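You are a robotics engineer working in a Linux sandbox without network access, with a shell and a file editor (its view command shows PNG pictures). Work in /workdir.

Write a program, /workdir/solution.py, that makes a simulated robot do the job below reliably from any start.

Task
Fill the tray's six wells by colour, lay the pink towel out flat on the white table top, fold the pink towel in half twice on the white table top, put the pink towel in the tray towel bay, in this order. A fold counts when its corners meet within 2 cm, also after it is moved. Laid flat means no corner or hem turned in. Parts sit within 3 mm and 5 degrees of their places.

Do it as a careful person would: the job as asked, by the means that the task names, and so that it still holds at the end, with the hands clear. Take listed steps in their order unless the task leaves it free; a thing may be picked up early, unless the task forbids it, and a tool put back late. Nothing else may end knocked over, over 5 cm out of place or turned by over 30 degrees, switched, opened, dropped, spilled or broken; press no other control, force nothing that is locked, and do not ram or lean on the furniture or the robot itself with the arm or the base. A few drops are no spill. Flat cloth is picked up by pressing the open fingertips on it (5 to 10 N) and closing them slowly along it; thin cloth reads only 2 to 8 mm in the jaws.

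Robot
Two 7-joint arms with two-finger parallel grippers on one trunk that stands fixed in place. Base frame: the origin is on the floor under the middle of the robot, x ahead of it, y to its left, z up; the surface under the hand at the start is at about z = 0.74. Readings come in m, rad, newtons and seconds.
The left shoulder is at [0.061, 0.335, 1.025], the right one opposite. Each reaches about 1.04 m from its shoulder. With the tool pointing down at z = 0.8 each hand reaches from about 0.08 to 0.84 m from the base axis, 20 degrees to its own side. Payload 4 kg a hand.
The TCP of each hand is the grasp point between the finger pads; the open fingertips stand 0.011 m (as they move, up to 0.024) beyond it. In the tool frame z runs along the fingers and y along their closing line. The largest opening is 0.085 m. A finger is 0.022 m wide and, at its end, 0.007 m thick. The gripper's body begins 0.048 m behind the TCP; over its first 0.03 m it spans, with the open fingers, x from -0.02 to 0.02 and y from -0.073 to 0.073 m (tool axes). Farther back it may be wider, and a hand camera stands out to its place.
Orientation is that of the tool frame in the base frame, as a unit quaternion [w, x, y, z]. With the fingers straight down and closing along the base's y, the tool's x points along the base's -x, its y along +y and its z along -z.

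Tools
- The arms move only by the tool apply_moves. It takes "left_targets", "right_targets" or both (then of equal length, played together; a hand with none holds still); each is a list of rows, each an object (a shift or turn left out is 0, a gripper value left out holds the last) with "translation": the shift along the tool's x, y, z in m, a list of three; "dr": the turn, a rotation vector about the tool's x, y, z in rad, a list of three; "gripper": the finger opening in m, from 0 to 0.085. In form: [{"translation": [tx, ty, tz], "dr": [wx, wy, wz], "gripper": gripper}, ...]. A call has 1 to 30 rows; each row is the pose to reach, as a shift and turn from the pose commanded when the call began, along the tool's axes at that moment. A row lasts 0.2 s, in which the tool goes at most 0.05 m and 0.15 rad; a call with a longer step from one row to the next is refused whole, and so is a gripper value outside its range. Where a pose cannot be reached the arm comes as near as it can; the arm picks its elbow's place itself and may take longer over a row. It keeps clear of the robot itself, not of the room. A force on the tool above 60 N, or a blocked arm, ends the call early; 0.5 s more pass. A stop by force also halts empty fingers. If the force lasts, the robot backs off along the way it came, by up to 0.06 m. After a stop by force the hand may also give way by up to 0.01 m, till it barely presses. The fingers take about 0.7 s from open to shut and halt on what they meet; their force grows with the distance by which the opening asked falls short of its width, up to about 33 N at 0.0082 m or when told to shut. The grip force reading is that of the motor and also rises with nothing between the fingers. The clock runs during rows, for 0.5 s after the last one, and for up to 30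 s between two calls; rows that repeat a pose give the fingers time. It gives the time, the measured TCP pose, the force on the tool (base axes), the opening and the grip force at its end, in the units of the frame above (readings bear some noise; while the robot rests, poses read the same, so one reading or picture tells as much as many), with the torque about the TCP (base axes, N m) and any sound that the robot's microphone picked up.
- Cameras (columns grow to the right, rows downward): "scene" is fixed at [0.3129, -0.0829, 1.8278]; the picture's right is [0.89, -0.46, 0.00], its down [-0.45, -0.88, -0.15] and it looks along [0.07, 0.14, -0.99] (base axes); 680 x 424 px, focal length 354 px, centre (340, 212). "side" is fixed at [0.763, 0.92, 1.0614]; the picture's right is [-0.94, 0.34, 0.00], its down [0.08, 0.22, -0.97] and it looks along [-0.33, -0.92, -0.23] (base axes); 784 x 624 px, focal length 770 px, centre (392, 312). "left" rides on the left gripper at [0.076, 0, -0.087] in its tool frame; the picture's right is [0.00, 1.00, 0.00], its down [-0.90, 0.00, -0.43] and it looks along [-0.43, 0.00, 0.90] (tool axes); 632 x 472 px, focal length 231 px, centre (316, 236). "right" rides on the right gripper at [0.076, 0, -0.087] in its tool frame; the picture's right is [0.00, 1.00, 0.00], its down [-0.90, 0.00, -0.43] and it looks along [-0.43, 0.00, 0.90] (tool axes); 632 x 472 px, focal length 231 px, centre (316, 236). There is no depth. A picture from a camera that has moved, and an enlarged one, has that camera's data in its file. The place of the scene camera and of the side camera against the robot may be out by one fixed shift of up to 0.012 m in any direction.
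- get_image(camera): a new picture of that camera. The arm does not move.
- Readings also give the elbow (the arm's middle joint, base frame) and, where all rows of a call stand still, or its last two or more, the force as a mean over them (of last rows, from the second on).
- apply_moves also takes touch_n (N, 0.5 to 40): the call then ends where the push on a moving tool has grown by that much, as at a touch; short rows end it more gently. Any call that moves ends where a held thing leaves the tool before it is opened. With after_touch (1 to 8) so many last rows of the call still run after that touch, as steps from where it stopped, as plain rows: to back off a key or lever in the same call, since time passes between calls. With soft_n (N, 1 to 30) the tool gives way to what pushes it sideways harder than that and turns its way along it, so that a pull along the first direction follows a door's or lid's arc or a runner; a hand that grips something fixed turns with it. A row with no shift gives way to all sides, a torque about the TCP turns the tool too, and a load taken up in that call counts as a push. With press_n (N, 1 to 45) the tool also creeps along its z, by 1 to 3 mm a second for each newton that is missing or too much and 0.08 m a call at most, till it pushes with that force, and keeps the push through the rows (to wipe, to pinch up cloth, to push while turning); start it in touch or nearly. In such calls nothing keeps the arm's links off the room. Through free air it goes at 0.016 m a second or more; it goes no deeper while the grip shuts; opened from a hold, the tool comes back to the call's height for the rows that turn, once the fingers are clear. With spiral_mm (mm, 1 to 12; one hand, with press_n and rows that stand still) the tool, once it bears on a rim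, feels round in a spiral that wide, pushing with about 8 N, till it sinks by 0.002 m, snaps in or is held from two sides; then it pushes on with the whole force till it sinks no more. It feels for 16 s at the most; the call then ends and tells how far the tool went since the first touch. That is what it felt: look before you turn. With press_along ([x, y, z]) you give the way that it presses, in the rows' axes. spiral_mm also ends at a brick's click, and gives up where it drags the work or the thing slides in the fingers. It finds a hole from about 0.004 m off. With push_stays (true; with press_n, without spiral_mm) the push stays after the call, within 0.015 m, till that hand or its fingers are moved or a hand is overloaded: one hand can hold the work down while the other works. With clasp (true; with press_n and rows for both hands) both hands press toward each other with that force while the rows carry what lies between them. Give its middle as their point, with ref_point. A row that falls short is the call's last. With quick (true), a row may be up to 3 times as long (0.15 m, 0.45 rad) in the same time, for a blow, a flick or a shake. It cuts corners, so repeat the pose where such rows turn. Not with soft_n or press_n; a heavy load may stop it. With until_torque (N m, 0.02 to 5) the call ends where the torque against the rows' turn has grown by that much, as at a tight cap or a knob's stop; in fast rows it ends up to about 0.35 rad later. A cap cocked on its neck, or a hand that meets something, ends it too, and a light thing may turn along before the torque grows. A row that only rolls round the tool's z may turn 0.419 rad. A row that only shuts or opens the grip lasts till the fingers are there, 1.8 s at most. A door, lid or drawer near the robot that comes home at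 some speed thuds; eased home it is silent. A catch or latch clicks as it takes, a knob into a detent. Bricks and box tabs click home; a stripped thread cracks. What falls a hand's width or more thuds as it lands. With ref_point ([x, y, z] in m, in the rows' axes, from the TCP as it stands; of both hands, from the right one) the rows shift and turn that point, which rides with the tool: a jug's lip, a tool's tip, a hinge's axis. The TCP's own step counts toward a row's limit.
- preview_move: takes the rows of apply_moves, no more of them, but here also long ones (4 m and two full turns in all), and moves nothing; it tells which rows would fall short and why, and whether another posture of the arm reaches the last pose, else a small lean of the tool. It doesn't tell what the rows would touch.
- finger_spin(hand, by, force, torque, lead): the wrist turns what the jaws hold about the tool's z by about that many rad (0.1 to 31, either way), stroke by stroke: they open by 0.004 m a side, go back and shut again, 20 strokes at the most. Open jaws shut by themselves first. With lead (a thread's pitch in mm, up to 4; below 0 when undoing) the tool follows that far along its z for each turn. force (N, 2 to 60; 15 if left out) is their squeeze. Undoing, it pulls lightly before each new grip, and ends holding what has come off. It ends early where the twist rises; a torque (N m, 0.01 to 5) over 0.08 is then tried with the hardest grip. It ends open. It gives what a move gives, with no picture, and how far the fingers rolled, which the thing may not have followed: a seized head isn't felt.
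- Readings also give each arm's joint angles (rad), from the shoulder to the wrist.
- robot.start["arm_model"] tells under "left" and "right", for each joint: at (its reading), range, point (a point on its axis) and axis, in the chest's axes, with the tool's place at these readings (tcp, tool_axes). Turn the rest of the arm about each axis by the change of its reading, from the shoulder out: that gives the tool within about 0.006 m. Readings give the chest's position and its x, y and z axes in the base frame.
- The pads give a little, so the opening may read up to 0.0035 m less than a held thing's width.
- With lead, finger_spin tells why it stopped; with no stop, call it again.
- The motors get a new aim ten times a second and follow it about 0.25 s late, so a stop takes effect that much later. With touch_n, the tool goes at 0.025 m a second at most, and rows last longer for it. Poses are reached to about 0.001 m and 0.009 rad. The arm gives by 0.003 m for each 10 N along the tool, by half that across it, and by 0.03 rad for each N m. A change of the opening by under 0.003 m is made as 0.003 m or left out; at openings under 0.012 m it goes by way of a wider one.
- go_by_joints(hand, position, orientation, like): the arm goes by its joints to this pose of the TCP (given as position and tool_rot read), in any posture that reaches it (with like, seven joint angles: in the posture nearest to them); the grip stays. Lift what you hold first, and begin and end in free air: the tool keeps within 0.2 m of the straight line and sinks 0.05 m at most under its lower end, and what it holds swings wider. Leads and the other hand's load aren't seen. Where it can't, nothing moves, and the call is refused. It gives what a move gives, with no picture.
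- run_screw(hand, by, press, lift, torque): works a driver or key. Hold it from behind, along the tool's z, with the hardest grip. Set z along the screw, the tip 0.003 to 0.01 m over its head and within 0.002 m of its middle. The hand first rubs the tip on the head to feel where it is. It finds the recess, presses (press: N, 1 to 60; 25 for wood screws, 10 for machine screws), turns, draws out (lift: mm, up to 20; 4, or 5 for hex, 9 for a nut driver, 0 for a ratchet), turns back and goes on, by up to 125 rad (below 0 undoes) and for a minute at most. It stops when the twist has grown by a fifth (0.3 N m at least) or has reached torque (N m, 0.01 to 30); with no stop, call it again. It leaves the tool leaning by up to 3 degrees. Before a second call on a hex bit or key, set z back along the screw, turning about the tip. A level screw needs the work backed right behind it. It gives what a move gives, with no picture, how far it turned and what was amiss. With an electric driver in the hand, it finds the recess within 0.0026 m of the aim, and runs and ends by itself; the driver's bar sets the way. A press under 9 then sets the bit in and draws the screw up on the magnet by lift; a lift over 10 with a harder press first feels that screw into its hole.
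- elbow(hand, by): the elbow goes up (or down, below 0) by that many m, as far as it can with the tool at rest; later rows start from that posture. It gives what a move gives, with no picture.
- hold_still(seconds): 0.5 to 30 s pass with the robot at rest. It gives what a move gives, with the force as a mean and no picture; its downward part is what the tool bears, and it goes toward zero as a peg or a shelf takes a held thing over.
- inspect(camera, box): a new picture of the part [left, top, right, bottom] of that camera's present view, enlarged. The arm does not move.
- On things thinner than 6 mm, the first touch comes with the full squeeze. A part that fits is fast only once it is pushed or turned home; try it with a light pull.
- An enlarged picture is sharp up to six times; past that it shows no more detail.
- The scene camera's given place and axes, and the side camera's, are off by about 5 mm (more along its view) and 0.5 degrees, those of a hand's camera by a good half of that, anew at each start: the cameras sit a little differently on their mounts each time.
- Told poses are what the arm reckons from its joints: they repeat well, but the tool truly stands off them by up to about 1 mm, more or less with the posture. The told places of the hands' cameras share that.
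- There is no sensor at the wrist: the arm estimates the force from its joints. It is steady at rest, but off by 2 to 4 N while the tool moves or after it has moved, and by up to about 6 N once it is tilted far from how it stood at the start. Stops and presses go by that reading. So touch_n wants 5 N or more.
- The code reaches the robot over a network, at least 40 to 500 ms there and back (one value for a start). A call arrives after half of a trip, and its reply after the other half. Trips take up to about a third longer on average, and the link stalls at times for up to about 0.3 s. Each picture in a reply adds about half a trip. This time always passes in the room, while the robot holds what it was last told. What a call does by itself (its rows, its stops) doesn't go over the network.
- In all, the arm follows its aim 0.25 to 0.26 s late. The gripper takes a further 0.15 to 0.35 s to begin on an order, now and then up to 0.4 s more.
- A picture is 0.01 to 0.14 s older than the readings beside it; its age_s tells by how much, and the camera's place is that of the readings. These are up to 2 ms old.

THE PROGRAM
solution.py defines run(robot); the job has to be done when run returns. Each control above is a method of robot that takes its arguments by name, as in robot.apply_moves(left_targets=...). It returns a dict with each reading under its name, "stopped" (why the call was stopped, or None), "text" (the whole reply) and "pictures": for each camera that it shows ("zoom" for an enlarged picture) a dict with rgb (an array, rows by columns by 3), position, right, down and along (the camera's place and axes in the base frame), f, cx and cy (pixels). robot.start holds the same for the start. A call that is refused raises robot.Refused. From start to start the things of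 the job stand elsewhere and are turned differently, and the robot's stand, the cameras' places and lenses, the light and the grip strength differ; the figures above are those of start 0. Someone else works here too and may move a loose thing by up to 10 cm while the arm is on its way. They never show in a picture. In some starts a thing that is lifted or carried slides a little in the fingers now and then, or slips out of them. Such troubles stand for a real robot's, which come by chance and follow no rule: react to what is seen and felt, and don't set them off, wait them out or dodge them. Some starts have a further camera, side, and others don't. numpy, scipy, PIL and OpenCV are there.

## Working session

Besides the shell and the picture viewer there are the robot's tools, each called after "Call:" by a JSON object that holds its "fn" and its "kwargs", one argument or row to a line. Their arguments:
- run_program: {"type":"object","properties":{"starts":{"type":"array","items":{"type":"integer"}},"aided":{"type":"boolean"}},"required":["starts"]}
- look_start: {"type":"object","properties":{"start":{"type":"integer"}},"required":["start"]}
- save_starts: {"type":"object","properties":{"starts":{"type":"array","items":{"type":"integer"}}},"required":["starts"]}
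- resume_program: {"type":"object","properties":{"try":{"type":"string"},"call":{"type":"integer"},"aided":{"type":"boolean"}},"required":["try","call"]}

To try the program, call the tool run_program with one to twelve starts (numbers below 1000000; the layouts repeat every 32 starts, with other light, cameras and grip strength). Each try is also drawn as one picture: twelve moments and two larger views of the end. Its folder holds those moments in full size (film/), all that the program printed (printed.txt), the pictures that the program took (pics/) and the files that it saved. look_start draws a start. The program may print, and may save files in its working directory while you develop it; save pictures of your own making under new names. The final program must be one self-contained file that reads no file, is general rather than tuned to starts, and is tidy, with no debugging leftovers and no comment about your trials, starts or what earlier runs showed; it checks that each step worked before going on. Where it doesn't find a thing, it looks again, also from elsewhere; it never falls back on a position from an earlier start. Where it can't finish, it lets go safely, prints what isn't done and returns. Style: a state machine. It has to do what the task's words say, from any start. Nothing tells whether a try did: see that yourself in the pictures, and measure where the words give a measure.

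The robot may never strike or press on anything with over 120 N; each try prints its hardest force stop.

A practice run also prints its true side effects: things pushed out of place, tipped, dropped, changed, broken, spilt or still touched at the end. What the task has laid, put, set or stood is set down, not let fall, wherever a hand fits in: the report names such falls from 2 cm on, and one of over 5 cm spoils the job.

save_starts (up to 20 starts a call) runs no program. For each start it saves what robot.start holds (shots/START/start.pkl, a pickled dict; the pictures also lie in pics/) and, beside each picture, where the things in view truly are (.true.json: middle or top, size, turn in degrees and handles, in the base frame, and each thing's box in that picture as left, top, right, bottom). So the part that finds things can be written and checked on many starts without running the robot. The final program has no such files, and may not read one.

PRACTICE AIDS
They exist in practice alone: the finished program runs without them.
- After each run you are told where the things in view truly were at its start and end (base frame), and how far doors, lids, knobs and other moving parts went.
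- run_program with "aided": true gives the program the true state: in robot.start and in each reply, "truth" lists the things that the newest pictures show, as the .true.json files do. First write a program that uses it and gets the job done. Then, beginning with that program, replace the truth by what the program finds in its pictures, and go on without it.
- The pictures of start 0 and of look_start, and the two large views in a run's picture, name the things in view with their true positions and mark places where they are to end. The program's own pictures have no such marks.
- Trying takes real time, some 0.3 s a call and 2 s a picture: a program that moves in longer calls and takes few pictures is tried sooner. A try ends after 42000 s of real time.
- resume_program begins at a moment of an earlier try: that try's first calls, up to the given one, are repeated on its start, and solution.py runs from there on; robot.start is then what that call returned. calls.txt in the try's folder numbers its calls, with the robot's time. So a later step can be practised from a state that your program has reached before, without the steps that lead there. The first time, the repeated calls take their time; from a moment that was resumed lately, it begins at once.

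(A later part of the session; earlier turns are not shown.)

View /workdir/runs/107_start140/film.png

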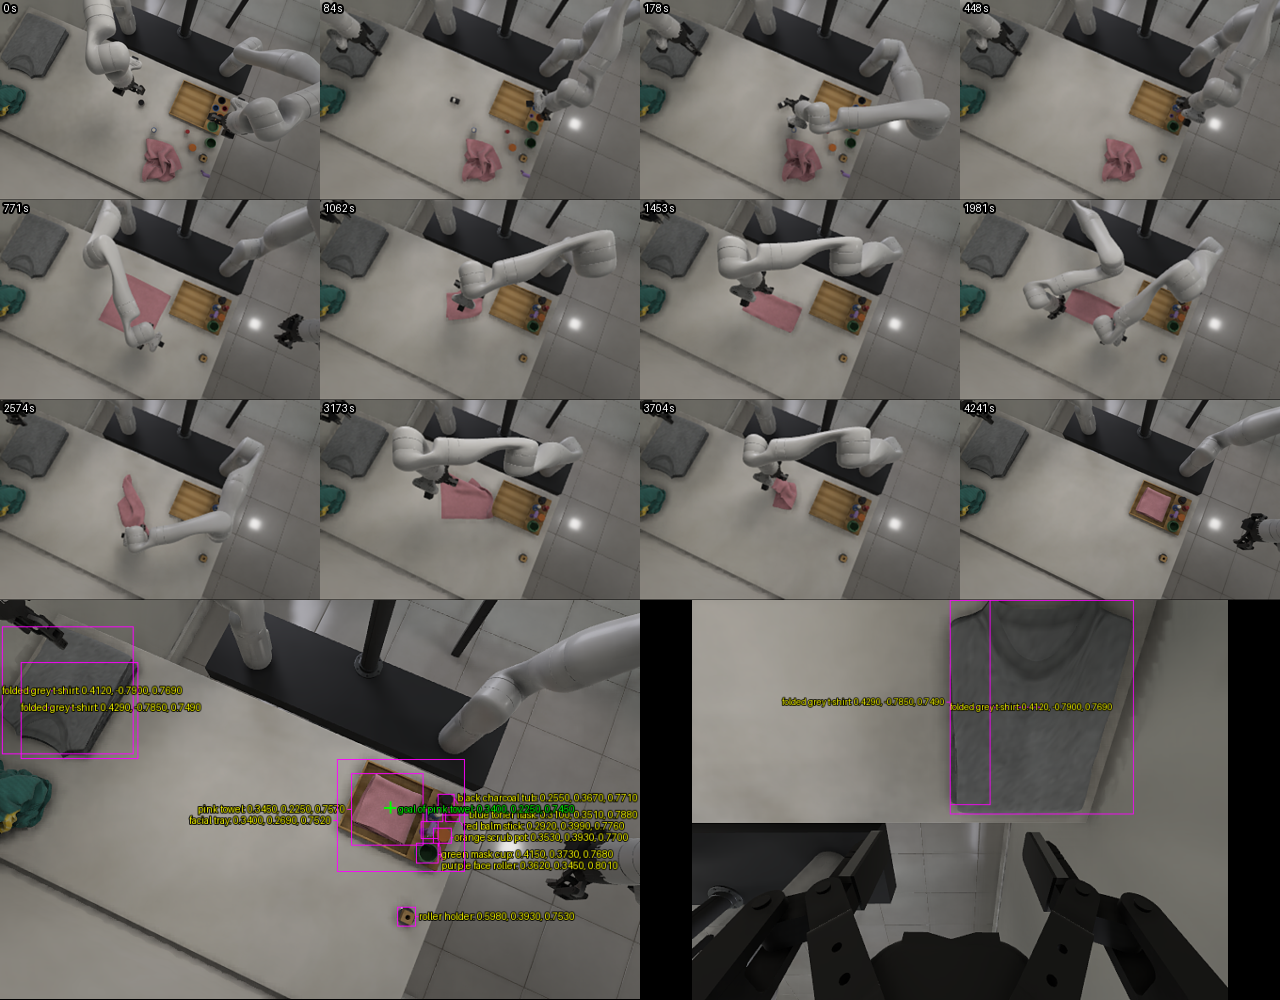

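View /workdir/runs/107_start141/film.png

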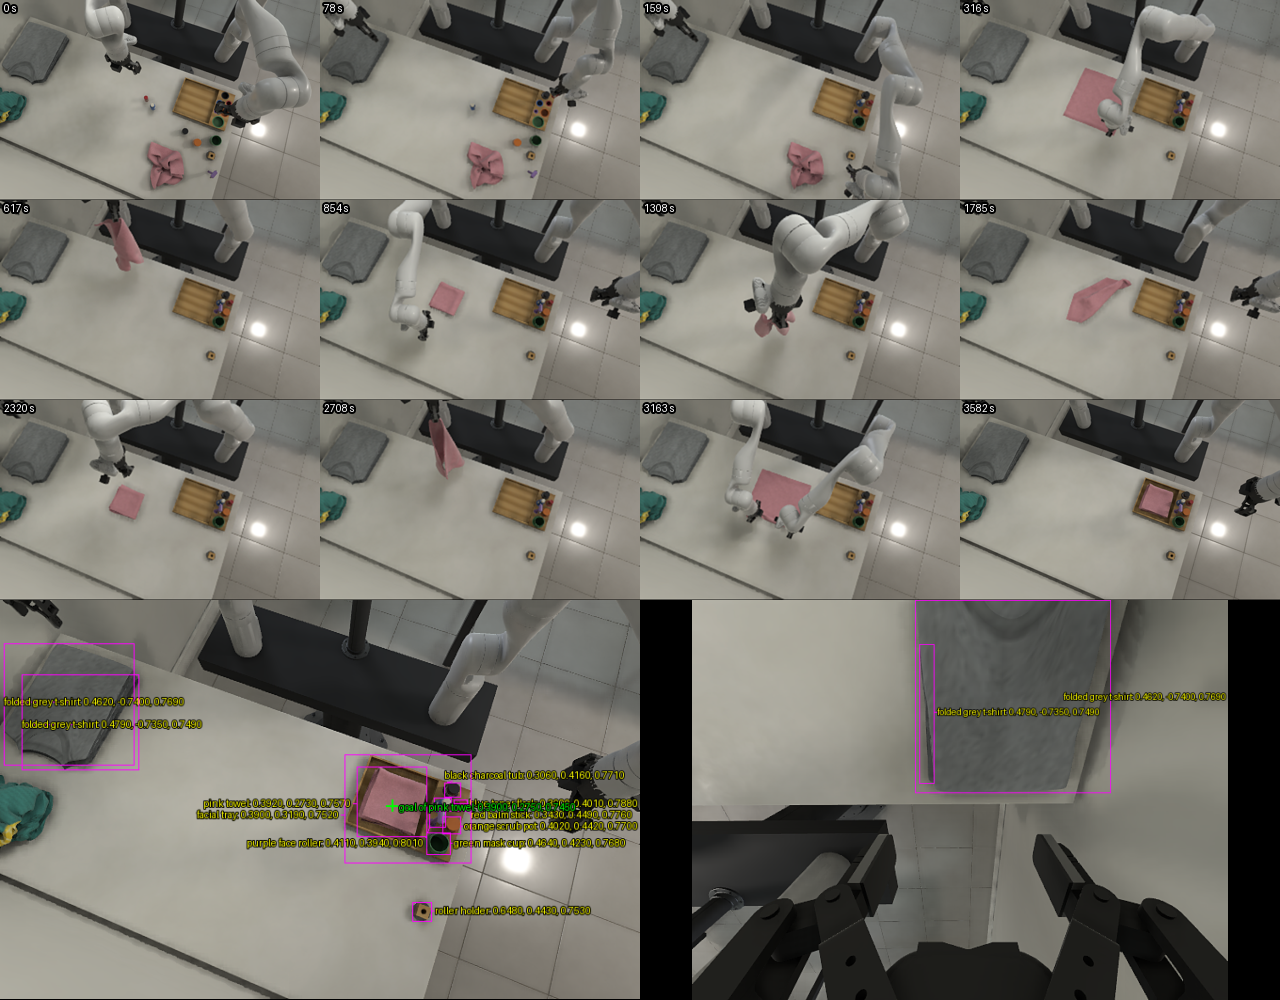

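```bash
cd /workdir && for s in $(seq 140 151); do echo "$s lines $(wc -l < runs/107_start$s/printed.txt) notdone $(grep -c 'Not done' runs/107_start$s/printed.txt)"; done; cat dev/src/45_rescue.py
```

```text
140 lines 18 notdone 0
141 lines 8 notdone 0
142 lines 4 notdone 0
143 lines 11 notdone 0
144 lines 3 notdone 0
145 lines 9 notdone 0
146 lines 0 notdone 0
147 lines 2 notdone 0
148 lines 3 notdone 0
149 lines 12 notdone 0
150 lines 9 notdone 0
151 lines 10 notdone 0


# ------------------------------------------------------------------ bringing back a part that has fallen

SLANTS = (0.0, 0.3, 0.6, 0.8, 1.2, math.pi / 2, 1.95)   # of the fingers against a part's axis
STANDING_SLANT = 0.9                                    # up to which the hand can stand the part up
DEPTHS = (PAD_DEPTH, 0.006, 0.002, -0.002, -0.006)
RESCUE_HEIGHT = 0.19


def odd_holds(part):
    """Ways to hold a part however it lies, by its round body or by its two ends: how poor the
    hold is, the width between the pads, and the tool's place and axes."""
    kind, axis = part.kind, part.rot[:, 2]
    level = unit(np.cross(axis, UP)) if part.tilt > 0.02 else part.rot[:, 1]

    def holds(poor, width, middle, closing, fingers, depth):
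        for y in (closing, -closing):
            if fingers[2] < -0.55 and abs(y[2]) < 0.45:
                yield (poor + 2 * abs(y[2]) + 1 + fingers[2], width, middle - fingers * (tip_length(width) - depth),
                       np.array([np.cross(y, fingers), y, fingers]).T)
    for spin in np.arange(24) * math.pi / 12:
        across = turn_about(axis * spin) @ level
        for slant, share in itertools.product(SLANTS, (0.5, 0.62, 0.8)):
            for depth in DEPTHS if slant > 0.5 else DEPTHS[:1]:
                past_axis = depth * math.sin(slant) + 0.011 * abs(math.cos(slant))
                poor = (100 * max(0.0, 0.010 - past_axis) + 3 * (past_axis < 0.002) + 2 * (slant > STANDING_SLANT)
                        + abs(share - 0.62))
                yield from holds(poor, 2 * kind.radius, part.at(share * kind.profile[-1][1]), across,
                                 turn_about(across * slant) @ -axis, depth)
        if kind.height + APPROACH_GAP < FULL_OPEN:
            for aside in (-0.006, 0.0, 0.006):
                yield from holds(3.5 + 50 * abs(aside), kind.height, part.at(kind.height / 2) + aside * level, axis, across, 0.005)


class Rescuer:
    """The states that find a part which is not where it should be, and stand it on the table again."""

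    def __init__(self, wells):
        self.wells, self.arms, self.eyes, self.hand = wells, wells.arms, wells.eyes, wells.hand
        self.part = None
        self.straightenings = 0
        self.chance = np.random.default_rng(0)

    def search(self):
        """Looks for the target in its well, then all over the table and the tray."""
        wells, colour = self.wells, self.wells.target
        wells.loose.pop(colour, None)
        views = list(wells.lookouts())
        wells.follow_tray(views)
        wells.map_clutter(views)
        if wells.sits(colour, wells.well_views()):
            return "choose"
        self.straightenings += 1
        if wells.leaning and self.straightenings % 3:
            return "straighten"
        part = self.part = self.find(KINDS[colour], views)
        note('astray', part.foot, math.degrees(part.tilt), terr(part))
        if part.tilt > 0.1 or wells.tray.covers(part.foot):
            return "pick up"
        wells.loose[colour] = Part(part.kind, at_height(part.foot, self.eyes.table_z), raising(part.rot[:, 2]) @ part.rot)
        return "choose"

    def straighten(self):
        """Narrows the jaws round the leaning roller's head, across and along it, till it stands."""
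        arms, hand, roller = self.arms, self.hand, self.wells.leaning
        seat = self.wells.tray.seat(roller.kind.colour)
        for turn, width in ((0.0, 2 * HEAD_RADIUS), (math.pi / 2, 2 * HEAD_HALF)):
            yaw = nearest_turn(angle_of(roller.rot[:, 0]) + turn, arms.middle_yaw(hand, seat), math.pi)
            pose = Pose(seat + UP * (HEAD_AT - 0.009 + tip_length(width)), yaw)
            over = pose.but(by=UP * 0.04, grip=width + 0.032)
            self.wells.travel(over)
            arms.go({hand: pose}, touch_n=7)
            arms.go({hand: [pose.but(grip=width + gap) for gap in (0.02, 0.012, 0.007, 0.003)]}, rest=2)
            arms.grip(hand, over.grip)
            arms.go({hand: over})
        return "search"

    def find(self, kind, views):
        """Takes a close look from three sides at each place that shows a part's colour."""
        eyes, tray = self.eyes, self.wells.tray
        ring = tray.ring(kind.colour, 0.002)
        places = grid(tray.top[:2] - [0.12, 0.68], tray.top[:2] + [0.55, 0.17], 0.004)
        for place in likely_places([screened(view, ring) for view in views], kind, places, eyes.table_z):
            close = []
            for pose in eyes.facing(place[:2], 0.29, 0.4 * heading(np.radians([0, 120, 240]))):
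                with contextlib.suppress(Setback):
                    self.wells.travel(pose)
                box = place + 0.07 * np.vstack([np.eye(3), -np.eye(3)])
                close.append(screened(eyes.close_up(eyes.look(self.hand), self.hand, box, margin=0), ring))
            stash('near', views=close, colour=kind.colour, at=place)
            part = find_anyhow(close, kind, place, tray)
            if part:
                return part
        raise Setback(f"the {kind.colour} part is not in sight")

    def posed(self, xyz, rot):
        """The pose at a place if the arm gets there and above it, else None."""
        pose = Pose.of(xyz, rot, self.arms.middle_yaw(self.hand, xyz - WRIST_TO_TCP * rot[:, 2]))
        inward = pose.lean @ unit((self.arms.shoulder[self.hand] - xyz)[:2])
        reached = all(self.arms.reaches(self.hand, pose.but(by=UP * up)) for up in (0.0, 0.08))
        return pose if reached and inward < 0.5 else None

    def risk_at(self, middle):
        """A function that tells what a pose near a place risks with the ground and with the other things."""
        wells = self.wells
        ground = wells.tray.ground(np.vstack([grid(middle[:2] - half, middle[:2] + half, step).reshape(-1, 2)
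                                              for half, step in ((0.055, 0.003), (0.16, 0.012))]))
        parts = [part.surface() for part in (*wells.loose.values(), *map(wells.in_well, wells.seated))]
        parts, clutter = (points[norm((points - middle)[:, :2]) < 0.2] for points in (
            np.vstack([np.zeros((0, 3)), *parts]), wells.clutter[~wells.tray.covers(wells.clutter, 0.01)]))

        def risked(pose, opening):
            over, off_parts, off_clutter = (pose.clearance(opening, points).min(initial=1.0) for points in (ground, parts, clutter))
            return 20 * (over < 0.0005) + 0.03 * risk(over) + 0.5 * risk(off_parts) + 0.05 * risk(off_clutter)
        return risked

    def pick_up(self):
        """Comes down round the part at a slant from which it can be stood up, or else from straight above.
        Where other parts are in the way, these go first."""
        wells, arms, hand, part = self.wells, self.arms, self.hand, self.part
        risked, own = self.risk_at(part.at(part.kind.height / 2)), np.vstack(part.pieces() + part.cap())
        least, best, width = 12.0, None, None
        for cost, between, xyz, rot in sorted(odd_holds(part), key=lambda hold: hold[0]):
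            pose = self.posed(xyz, rot) if cost < least else None
            if pose:
                opening = between + APPROACH_GAP
                cost += risked(pose, opening) + 0.3 * risk(pose.clearance(opening, own).min()) + 0.5 * self.chance.random()
                if cost < least:
                    least, best, width = cost, pose, between
        if least > 6 and wells.loose:
            return "choose"
        if best is None:
            raise Setback(f"the fingers find no room round the {part.kind.colour} part")
        note('pick', least, best.xyz, best.yaw, best.lean, 'slant', math.degrees(math.acos(min(1, -best.rot[:, 2] @ part.rot[:, 2]))))
        wells.travel(best.but(by=UP * 0.06, grip=width + APPROACH_GAP), RESCUE_HEIGHT)
        arms.move({hand: best}, touch_n=7)
        pose = arms.pose(hand)
        if norm(pose.xyz - best.xyz) > 0.004:
            raise Setback(f"the fingers do not get down round the {part.kind.colour} part")
        wells.close_on(width)
        wells.held = Part(part.kind, (part.foot - pose.xyz) @ pose.rot, pose.rot.T @ part.rot)
        return "set down"

    def free_place(self):
        """A place on the table within easy reach that is far from all things."""
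        wells = self.wells
        places = grid((wells.tray.top[0], -0.04), (0.7, wells.tray.top[1] + 0.13), 0.01).reshape(-1, 2)
        places = places[~wells.tray.covers(places, 0.06)]
        things = np.vstack([wells.clutter[::5], *(part.surface()[::7] for part in wells.loose.values())])[:, :2]
        room = np.minimum(norm(places[:, None] - things).min(1, initial=1.0), 0.13)
        return places[(room - 0.3 * np.abs(norm(places - self.arms.shoulder[self.hand][:2]) - 0.54)).argmax()]

    def setting_pose(self):
        """The pose that has the held part on the table: upright if the hold allows, else with its top to the robot."""
        wells, now = self.wells, self.arms.aim[self.hand]
        kind, axis = wells.held.kind, wells.carried(now).rot[:, 2]
        stands = -axis @ now.rot[:, 2] > math.cos(STANDING_SLANT)
        level = raising(axis if stands else -now.rot[:, 2]) @ now.rot
        place = at_height(self.free_place(), self.eyes.table_z)
        risked, options = self.risk_at(place), []
        for spin in np.arange(24) * math.pi / 12:
            rot = turn_about(UP * spin) @ level
            part = wells.carried(Pose.of(np.zeros(3), rot, 0.0))
            pose = self.posed(place - at_height(part.at(kind.height / 2), np.vstack(part.pieces())[:, 2].min()), rot)
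            if pose:
                to_robot = (part.rot[:2, 2] - rot[:2, 2]) @ unit((self.arms.shoulder[self.hand] - place)[:2])
                options.append((risked(pose, FULL_OPEN / 2 + kind.radius) - to_robot + 0.1 * abs(pose.yaw - now.yaw), pose))
        if not options:
            raise Setback(f"there is no place to set the {kind.colour} part down")
        return min(options, key=lambda option: option[0])[1]

    def set_down(self):
        """Puts the part that is still in the hand on the table, and withdraws the open hand."""
        wells, arms, hand = self.wells, self.arms, self.hand
        if wells.held and wells.has_part():
            pose = self.setting_pose()
            note('set', pose.xyz, pose.yaw, pose.lean)
            arms.go({hand: arms.aim[hand].but(by=UP * 0.04)}, speed=0.1)
            wells.travel(pose.but(by=UP * 0.03), RESCUE_HEIGHT)
            if wells.has_part():
                arms.move({hand: pose.but(by=-UP * 0.015)}, touch_n=6)
                note('set at', (arms.pose(hand).xyz - pose.xyz) * 1000, terr(wells.carried(arms.pose(hand))))
        wells.held = None
        arms.grip(hand, min(FULL_OPEN, max(arms.opening[hand], arms.width(hand) + APPROACH_GAP)))
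        arms.move({hand: arms.aim[hand].but(by=-0.05 * arms.aim[hand].rot[:, 2])}, speed=0.1)
        return "search"
```

```bash
cd /workdir && sed -n 1,200p runs/107_start140/calls.txt | cut -c1-200; echo ......; tail -45 runs/107_start141/calls.txt | cut -c1-200
```

```text
1 8.2 s go_by_joints
2 16.3 s go_by_joints
3 18.8 s apply_moves
4 19.3 s get_image
5 23.3 s apply_moves
6 23.8 s get_image
7 24.4 s inspect
8 28.5 s apply_moves
9 28.9 s get_image
10 29.6 s inspect
11 33.6 s apply_moves
12 34.1 s get_image
13 34.8 s inspect
14 40.3 s apply_moves
15 40.8 s get_image
16 43.6 s apply_moves
17 44.0 s get_image
18 49.9 s apply_moves
19 50.3 s get_image
20 51.1 s inspect
21 53.1 s apply_moves
22 53.8 s get_image
23 54.5 s inspect
24 55.9 s apply_moves
25 58.3 s apply_moves
26 59.8 s apply_moves
27 61.2 s apply_moves
28 63.0 s apply_moves
29 64.6 s apply_moves
30 66.1 s apply_moves
31 68.7 s apply_moves
32 69.1 s get_image
33 71.9 s apply_moves
34 72.4 s get_image
35 75.3 s apply_moves
36 75.7 s get_image
37 79.7 s apply_moves
38 80.2 s get_image
39 84.4 s apply_moves
40 84.8 s get_image
41 85.5 s inspect
42 89.2 s apply_moves
43 89.6 s get_image
44 90.3 s inspect
45 93.9 s apply_moves
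46 94.4 s get_image
47 95.1 s inspect
48 99.4 s apply_moves
49 99.8 s get_image
50 100.5 s inspect
51 103.7 s apply_moves
52 104.1 s get_image
53 104.8 s inspect
54 107.9 s apply_moves
55 108.3 s get_image
56 109.1 s inspect
57 115.4 s apply_moves
58 118.8 s apply_moves
59 121.1 s apply_moves
60 122.8 s apply_moves
61 128.5 s apply_moves
62 131.1 s apply_moves
63 132.7 s apply_moves
64 134.2 s apply_moves
65 138.3 s apply_moves
66 138.7 s get_image
67 141.5 s apply_moves
68 142.0 s get_image
69 144.9 s apply_moves
70 145.4 s get_image
71 149.4 s apply_moves
72 149.8 s get_image
73 154.0 s apply_moves
74 154.5 s get_image
75 155.2 s inspect
76 158.8 s apply_moves
77 159.3 s get_image
78 160.0 s inspect
79 163.6 s apply_moves
80 164.0 s get_image
81 164.7 s inspect
82 169.0 s apply_moves
83 169.5 s get_image
84 170.2 s inspect
85 173.4 s apply_moves
86 173.8 s get_image
87 174.5 s inspect
88 177.6 s apply_moves
89 178.0 s get_image
90 178.7 s inspect
91 184.3 s apply_moves
92 187.7 s apply_moves
93 190.1 s apply_moves
94 191.6 s apply_moves
95 197.4 s apply_moves
96 198.6 s apply_moves
97 200.4 s apply_moves
98 201.8 s apply_moves
99 203.2 s apply_moves
100 204.6 s apply_moves
101 206.1 s apply_moves
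102 207.7 s apply_moves
103 209.4 s apply_moves
104 210.8 s apply_moves
105 212.9 s apply_moves
106 214.3 s apply_moves
107 216.5 s apply_moves
108 217.9 s apply_moves
109 228.0 s go_by_joints
110 233.7 s apply_moves
111 236.2 s apply_moves
112 237.8 s apply_moves
113 239.4 s apply_moves
114 244.6 s apply_moves
115 245.1 s get_image
116 247.8 s apply_moves
117 248.3 s get_image
118 251.1 s apply_moves
119 251.5 s get_image
120 255.5 s apply_moves
121 256.0 s get_image
122 260.2 s apply_moves
123 260.8 s get_image
124 261.5 s inspect
125 265.1 s apply_moves
126 265.5 s get_image
127 266.2 s inspect
128 269.8 s apply_moves
129 270.3 s get_image
130 270.9 s inspect
131 275.0 s apply_moves
132 275.5 s get_image
133 276.1 s inspect
134 279.4 s apply_moves
135 279.8 s get_image
136 280.5 s inspect
137 283.7 s apply_moves
138 284.1 s get_image
139 284.9 s inspect
140 289.0 s apply_moves
141 289.4 s get_image
142 290.2 s inspect
143 292.2 s apply_moves
144 292.7 s get_image
145 293.4 s inspect
146 294.8 s apply_moves
147 297.1 s apply_moves
148 299.5 s apply_moves
149 303.5 s apply_moves
150 303.9 s get_image
151 304.6 s inspect
152 306.9 s apply_moves
153 309.8 s apply_moves
154 311.7 s apply_moves
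155 313.0 s apply_moves
156 316.2 s apply_moves
157 316.7 s get_image
158 317.4 s inspect
159 319.5 s apply_moves
160 320.0 s get_image
161 320.7 s inspect
162 322.1 s apply_moves
163 324.7 s apply_moves
164 327.0 s apply_moves
165 329.8 s apply_moves
166 330.2 s get_image
167 331.0 s inspect
168 333.2 s apply_moves
169 336.2 s apply_moves
170 337.8 s apply_moves
171 339.3 s apply_moves
172 343.4 s apply_moves
173 343.8 s get_image
174 344.6 s inspect
175 346.5 s apply_moves
176 346.9 s get_image
177 347.7 s inspect
178 349.1 s apply_moves
179 352.4 s apply_moves
180 354.7 s apply_moves
181 358.9 s apply_moves
182 359.4 s get_image
183 360.1 s inspect
184 362.2 s apply_moves
185 365.1 s apply_moves
186 367.1 s apply_moves
187 368.4 s apply_moves
188 371.1 s apply_moves
189 371.6 s get_image
190 372.3 s inspect
191 374.5 s apply_moves
192 374.9 s get_image
193 375.6 s inspect
194 377.1 s apply_moves
195 379.4 s apply_moves
196 381.6 s apply_moves
197 384.6 s apply_moves
198 385.1 s get_image
199 385.8 s inspect
200 388.2 s apply_moves
......
2140 3515.7 s inspect
2141 3518.8 s apply_moves
2142 3519.0 s get_image
2143 3519.2 s inspect
2144 3525.0 s apply_moves
2145 3528.4 s apply_moves
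2146 3528.5 s get_image
2147 3531.0 s apply_moves
2148 3531.1 s get_image
2149 3533.5 s apply_moves
2150 3533.7 s get_image
2151 3537.4 s apply_moves
2152 3537.6 s get_image
2153 3540.8 s apply_moves
2154 3541.0 s get_image
2155 3542.5 s apply_moves
2156 3542.7 s get_image
2157 3542.9 s inspect
2158 3544.0 s apply_moves
2159 3544.2 s get_image
2160 3544.4 s inspect
2161 3545.7 s apply_moves
2162 3545.9 s get_image
2163 3546.1 s inspect
2164 3548.5 s apply_moves
2165 3553.3 s apply_moves
2166 3553.4 s get_image
2167 3553.7 s inspect
2168 3556.8 s apply_moves
2169 3557.0 s get_image
2170 3557.2 s inspect
2171 3559.4 s apply_moves
2172 3563.0 s apply_moves
2173 3563.2 s get_image
2174 3566.8 s apply_moves
2175 3567.0 s get_image
2176 3567.2 s inspect
2177 3570.3 s apply_moves
2178 3570.5 s get_image
2179 3570.7 s inspect
2180 3573.9 s apply_moves
2181 3574.0 s get_image
2182 3574.2 s inspect
2183 3580.0 s apply_moves
2184 3582.0 s apply_moves
```

```bash
cd /workdir && cat dev/src/10_motion.py
```

```text
# ------------------------------------------------------------------ the arms

TOOL_DOWN = np.diag([-1.0, 1.0, -1.0])
FULL_OPEN = 0.085
ROW_TIME = 0.2
MAX_ROWS = 30
WRIST_TO_TCP = 0.309
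CAMERA_AT = np.array([0.076, 0.0, -0.087])      # in the tool's frame
WRIST_RANGE = (0.262, 0.718)      # distance of the wrist from the shoulder
YAW_RANGE = math.radians(135)     # to either side of the last joint's middle
REST_AT = {"left": (0.45, 0.35), "right": (0.42, -0.48)}
OUT_OF_REACH = "out of reach"


def tip_length(opening):
    """How far the fingertips stand beyond the TCP; they swing on links."""
    return math.sqrt(0.057 ** 2 - (opening / 2 - 0.006) ** 2) - 0.0327


def hand_boxes(opening):
    """The hand as boxes in the tool frame: an array of (low corner, high corner)."""
    gap, tip = opening / 2, tip_length(opening)
    finger = [((-0.011, gap, tip - 0.010), (0.011, gap + 0.008, tip)),
              ((-0.011, gap, tip - 0.036), (0.011, gap + 0.015, tip - 0.010)),
              ((-0.020, gap, -0.05), (0.020, min(gap + 0.042, 0.074), tip - 0.036))]
    mirrored = [((a[0], -b[1], a[2]), (b[0], -a[1], b[2])) for a, b in finger]
    rest = [((-0.022, -0.074, -0.085), (0.022, 0.074, -0.048)),
            ((-0.047, -0.047, -0.300), (0.047, 0.047, -0.075)),
            ((-0.072, -0.018, -0.115), (-0.030, 0.018, -0.072)),
            ((0.040, -0.020, -0.125), (0.105, 0.020, -0.072))]
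    return np.array(finger + mirrored + rest)


class Pose:
    """A place of the TCP. The tool points down, turned by yaw about the vertical
    (not wrapped), then leant so that the fingers point along the level vector lean."""

    def __init__(self, xyz, yaw, lean=(0.0, 0.0), grip=None):
        self.xyz = np.array(xyz, float)
        self.yaw = float(yaw)
        self.lean = np.array(lean, float)
        self.grip = grip

    @classmethod
    def of(cls, xyz, rot, near_yaw):
        z = rot[:, 2]
        lean = unit(z[:2]) * math.atan2(norm(z[:2]), -z[2])
        level = turn_about([lean[1], -lean[0], 0.0]).T @ rot @ TOOL_DOWN
        return cls(xyz, nearest_turn(angle_of(level[:, 0]), near_yaw), lean)

    def rot(self):
        return turn_about([self.lean[1], -self.lean[0], 0.0]) @ turn_about(UP * self.yaw) @ TOOL_DOWN

    def but(self, xyz=None, z=None, by=0.0, yaw=None, lean=None, grip=None):
        xyz = self.xyz if xyz is None else xyz
        return Pose((xyz if z is None else at_height(xyz, z)) + np.asarray(by),
                    self.yaw if yaw is None else yaw, self.lean if lean is None else lean, grip)

    def towards(self, other, share):
        return Pose(self.xyz + share * (other.xyz - self.xyz), self.yaw + share * (other.yaw - self.yaw),
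                    self.lean + share * (other.lean - self.lean), other.grip)

    def turn_to(self, other):
        """A bound on the angle through which the tool turns on its way to another pose."""
        leaning, most = norm(other.lean - self.lean), max(norm(self.lean), norm(other.lean))
        return math.hypot(abs(other.yaw - self.yaw) + leaning * most / 2, leaning)

    def clearance(self, opening, points):
        """The distance of each point from the hand."""
        local = ((points - self.xyz) @ self.rot)[:, None]
        boxes = hand_boxes(opening)
        return norm(np.maximum(np.maximum(boxes[:, 0] - local, local - boxes[:, 1]), 0)).min(1)


class Arms:
    """Moves the hands along paths of poses and keeps their latest readings."""

    def __init__(self, robot):
        self.robot = robot
        self.reading = robot.start
        chest = np.array(robot.start["chest position"])
        self.shoulder = {h: chest + robot.start["arm_model"][h]["point"][1] for h in HANDS}
        self.opening = {h: FULL_OPEN for h in HANDS}
        self.aim = {}
        for h in HANDS:
            self.forget_aim(h)

    def pose(self, hand):
        """The measured pose."""
        w, x, y, z = self.reading[hand + "_tool_rot"]
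        near = self.aim[hand].yaw if hand in self.aim else self.yaw_by_joints(hand)
        return Pose.of(self.reading[hand + "_position"], Rotation.from_quat([x, y, z, w]).as_matrix(), near)

    def yaw_by_joints(self, hand):
        roll = self.reading[hand + "_joint angles"][6] * -SIDES[hand]
        return self.middle_yaw(hand, self.reading[hand + "_position"]) + roll

    def forget_aim(self, hand):
        self.aim.pop(hand, None)
        self.aim[hand] = self.pose(hand)

    def width(self, hand):
        return self.reading[hand + "_grip_width"]

    def middle_yaw(self, hand, xy):
        """The yaw at which the last joint is in the middle of its range."""
        return angle_of(np.asarray(xy)[:2] - self.shoulder[hand][:2]) - math.pi

    def reaches(self, hand, pose):
        wrist = pose.xyz - WRIST_TO_TCP * pose.rot[:, 2]
        return (WRIST_RANGE[0] <= norm(wrist - self.shoulder[hand]) <= WRIST_RANGE[1]
                and abs(pose.yaw - self.middle_yaw(hand, wrist)) <= YAW_RANGE)

    def leant_into_reach(self, hand, pose):
        """The pose, leant as little as it takes for the arm to get there."""
        outward = unit((pose.xyz - self.shoulder[hand])[:2])
        for lean in sorted(np.arange(-0.5, 1.1, 0.04), key=abs):
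            leant = pose.but(lean=pose.lean + lean * outward, grip=pose.grip)
            if self.reaches(hand, leant):
                return leant
        return pose

    def move(self, paths, speed=0.24, rest=0, **options):
        """Goes through the poses given for each hand, all hands in step. Returns why
        it was stopped, or None; a pose that is not reached counts as a stop."""
        tracks = self._tracks({h: p if isinstance(p, list) else [p] for h, p in paths.items()}, speed, rest)
        count = len(next(iter(tracks.values())))
        start = 0
        while start < count:
            end = start + 1
            while end < min(count, start + MAX_ROWS) and all(
                    self.aim[h].turn_to(t[end]) < 2.9 for h, t in tracks.items()):
                end += 1
            stopped = self._play({h: t[start:end] for h, t in tracks.items()}, options)
            if stopped:
                return stopped
            start = end
        return None

    def _tracks(self, paths, speed, rest):
        tracks = {h: [] for h in paths}
        last = {h: self.aim[h] for h in paths}
        for goals in zip(*paths.values()):
            goals = dict(zip(paths, goals))
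            rows = max(max(norm(g.xyz - last[h].xyz) / (speed * ROW_TIME), last[h].turn_to(g) / 0.14)
                       for h, g in goals.items())
            rows = max(1, math.ceil(rows))
            for h, goal in goals.items():
                tracks[h] += [last[h].towards(goal, (i + 1) / rows) for i in range(rows)]
            last = goals
        return {h: t + t[-1:] * rest for h, t in tracks.items()}

    def _play(self, tracks, options):
        targets = {}
        for h, track in tracks.items():
            aim = self.aim[h]
            rows = targets[h + "_targets"] = []
            for pose in track:
                rows.append({"translation": (aim.rot.T @ (pose.xyz - aim.xyz)).tolist(),
                             "dr": Rotation.from_matrix(aim.rot.T @ pose.rot).as_rotvec().tolist()})
                if pose.grip is not None:
                    rows[-1]["gripper"] = self.opening[h] = float(np.clip(pose.grip, 0, FULL_OPEN))
        try:
            self.reading = self.robot.apply_moves(**targets, **options)
        except self.robot.Refused as refusal:
            raise Setback(f"a move was refused: {refusal}") from None
        stopped = self.reading["stopped"]
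        if not stopped and OUT_OF_REACH in self.reading["text"]:
            stopped = OUT_OF_REACH
        for h, track in tracks.items():
            measured = self.pose(h) if stopped else Pose.of(self.pose(h).xyz, self.pose(h).rot, track[-1].yaw)
            settled = not stopped and not options and norm(measured.xyz - track[-1].xyz) < 0.002
            self.aim[h] = track[-1].towards(measured, 0.3 if settled else 1.0)
        return stopped

    def go(self, paths, **options):
        """A move that has to get to its end."""
        stopped = self.move(paths, **options)
        if stopped:
            raise Setback("a move was stopped: " + stopped)

    def grip(self, hand, opening):
        return self.move({hand: self.aim[hand].but(grip=opening)})

    def easy_joints(self, hand, pose):
        """Roughly the joint angles that reach a pose with the elbow up."""
        middle = self.middle_yaw(hand, pose.xyz)
        return [-SIDES[hand] * (middle + math.pi), 0.5, 0.0, 1.5, 0.0, 1.1, -SIDES[hand] * (pose.yaw - middle)]

    def wound_up(self, hand):
        """Whether the shoulder has drifted far from its easy posture."""
        joints = self.reading[hand + "_joint angles"]
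        return abs(joints[0] - self.easy_joints(hand, self.aim[hand])[0]) > 1.3 or joints[1] < -0.1

    def unwind(self, hand):
        """Goes up, then through free air by the joints, and ends high over the table in the easy posture."""
        note('unwind', hand, self.reading[hand + '_joint angles'])
        if self.aim[hand].xyz[2] < TABLE_Z + 0.22:
            self.move({hand: self.leant_into_reach(hand, self.aim[hand].but(z=TABLE_Z + 0.28))})
        pose = Pose(at_height(REST_AT[hand], TABLE_Z + 0.30), self.middle_yaw(hand, REST_AT[hand]))
        x, y, z, w = Rotation.from_matrix(pose.rot).as_quat().tolist()
        try:
            self.reading = self.robot.go_by_joints(hand=hand, position=pose.xyz.tolist(),
                                                   orientation=[w, x, y, z], like=self.easy_joints(hand, pose))
        except self.robot.Refused as refusal:
            raise Setback(f"the {hand} arm finds no way: {refusal}") from None
        self.forget_aim(hand)

    def cross(self, hands, paths):
        """Moves through free air along the paths that a function lays from where the hands are. An
        arm that has wound itself up, or that falls short, is brought into its easy posture first."""
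        for last_try in (False, True):
            for hand in hands:
                if last_try or self.wound_up(hand):
                    self.unwind(hand)
            stopped = self.move(paths())
            if not stopped:
                return
            if last_try or stopped != OUT_OF_REACH:
                raise Setback("a move was stopped: " + stopped)
```

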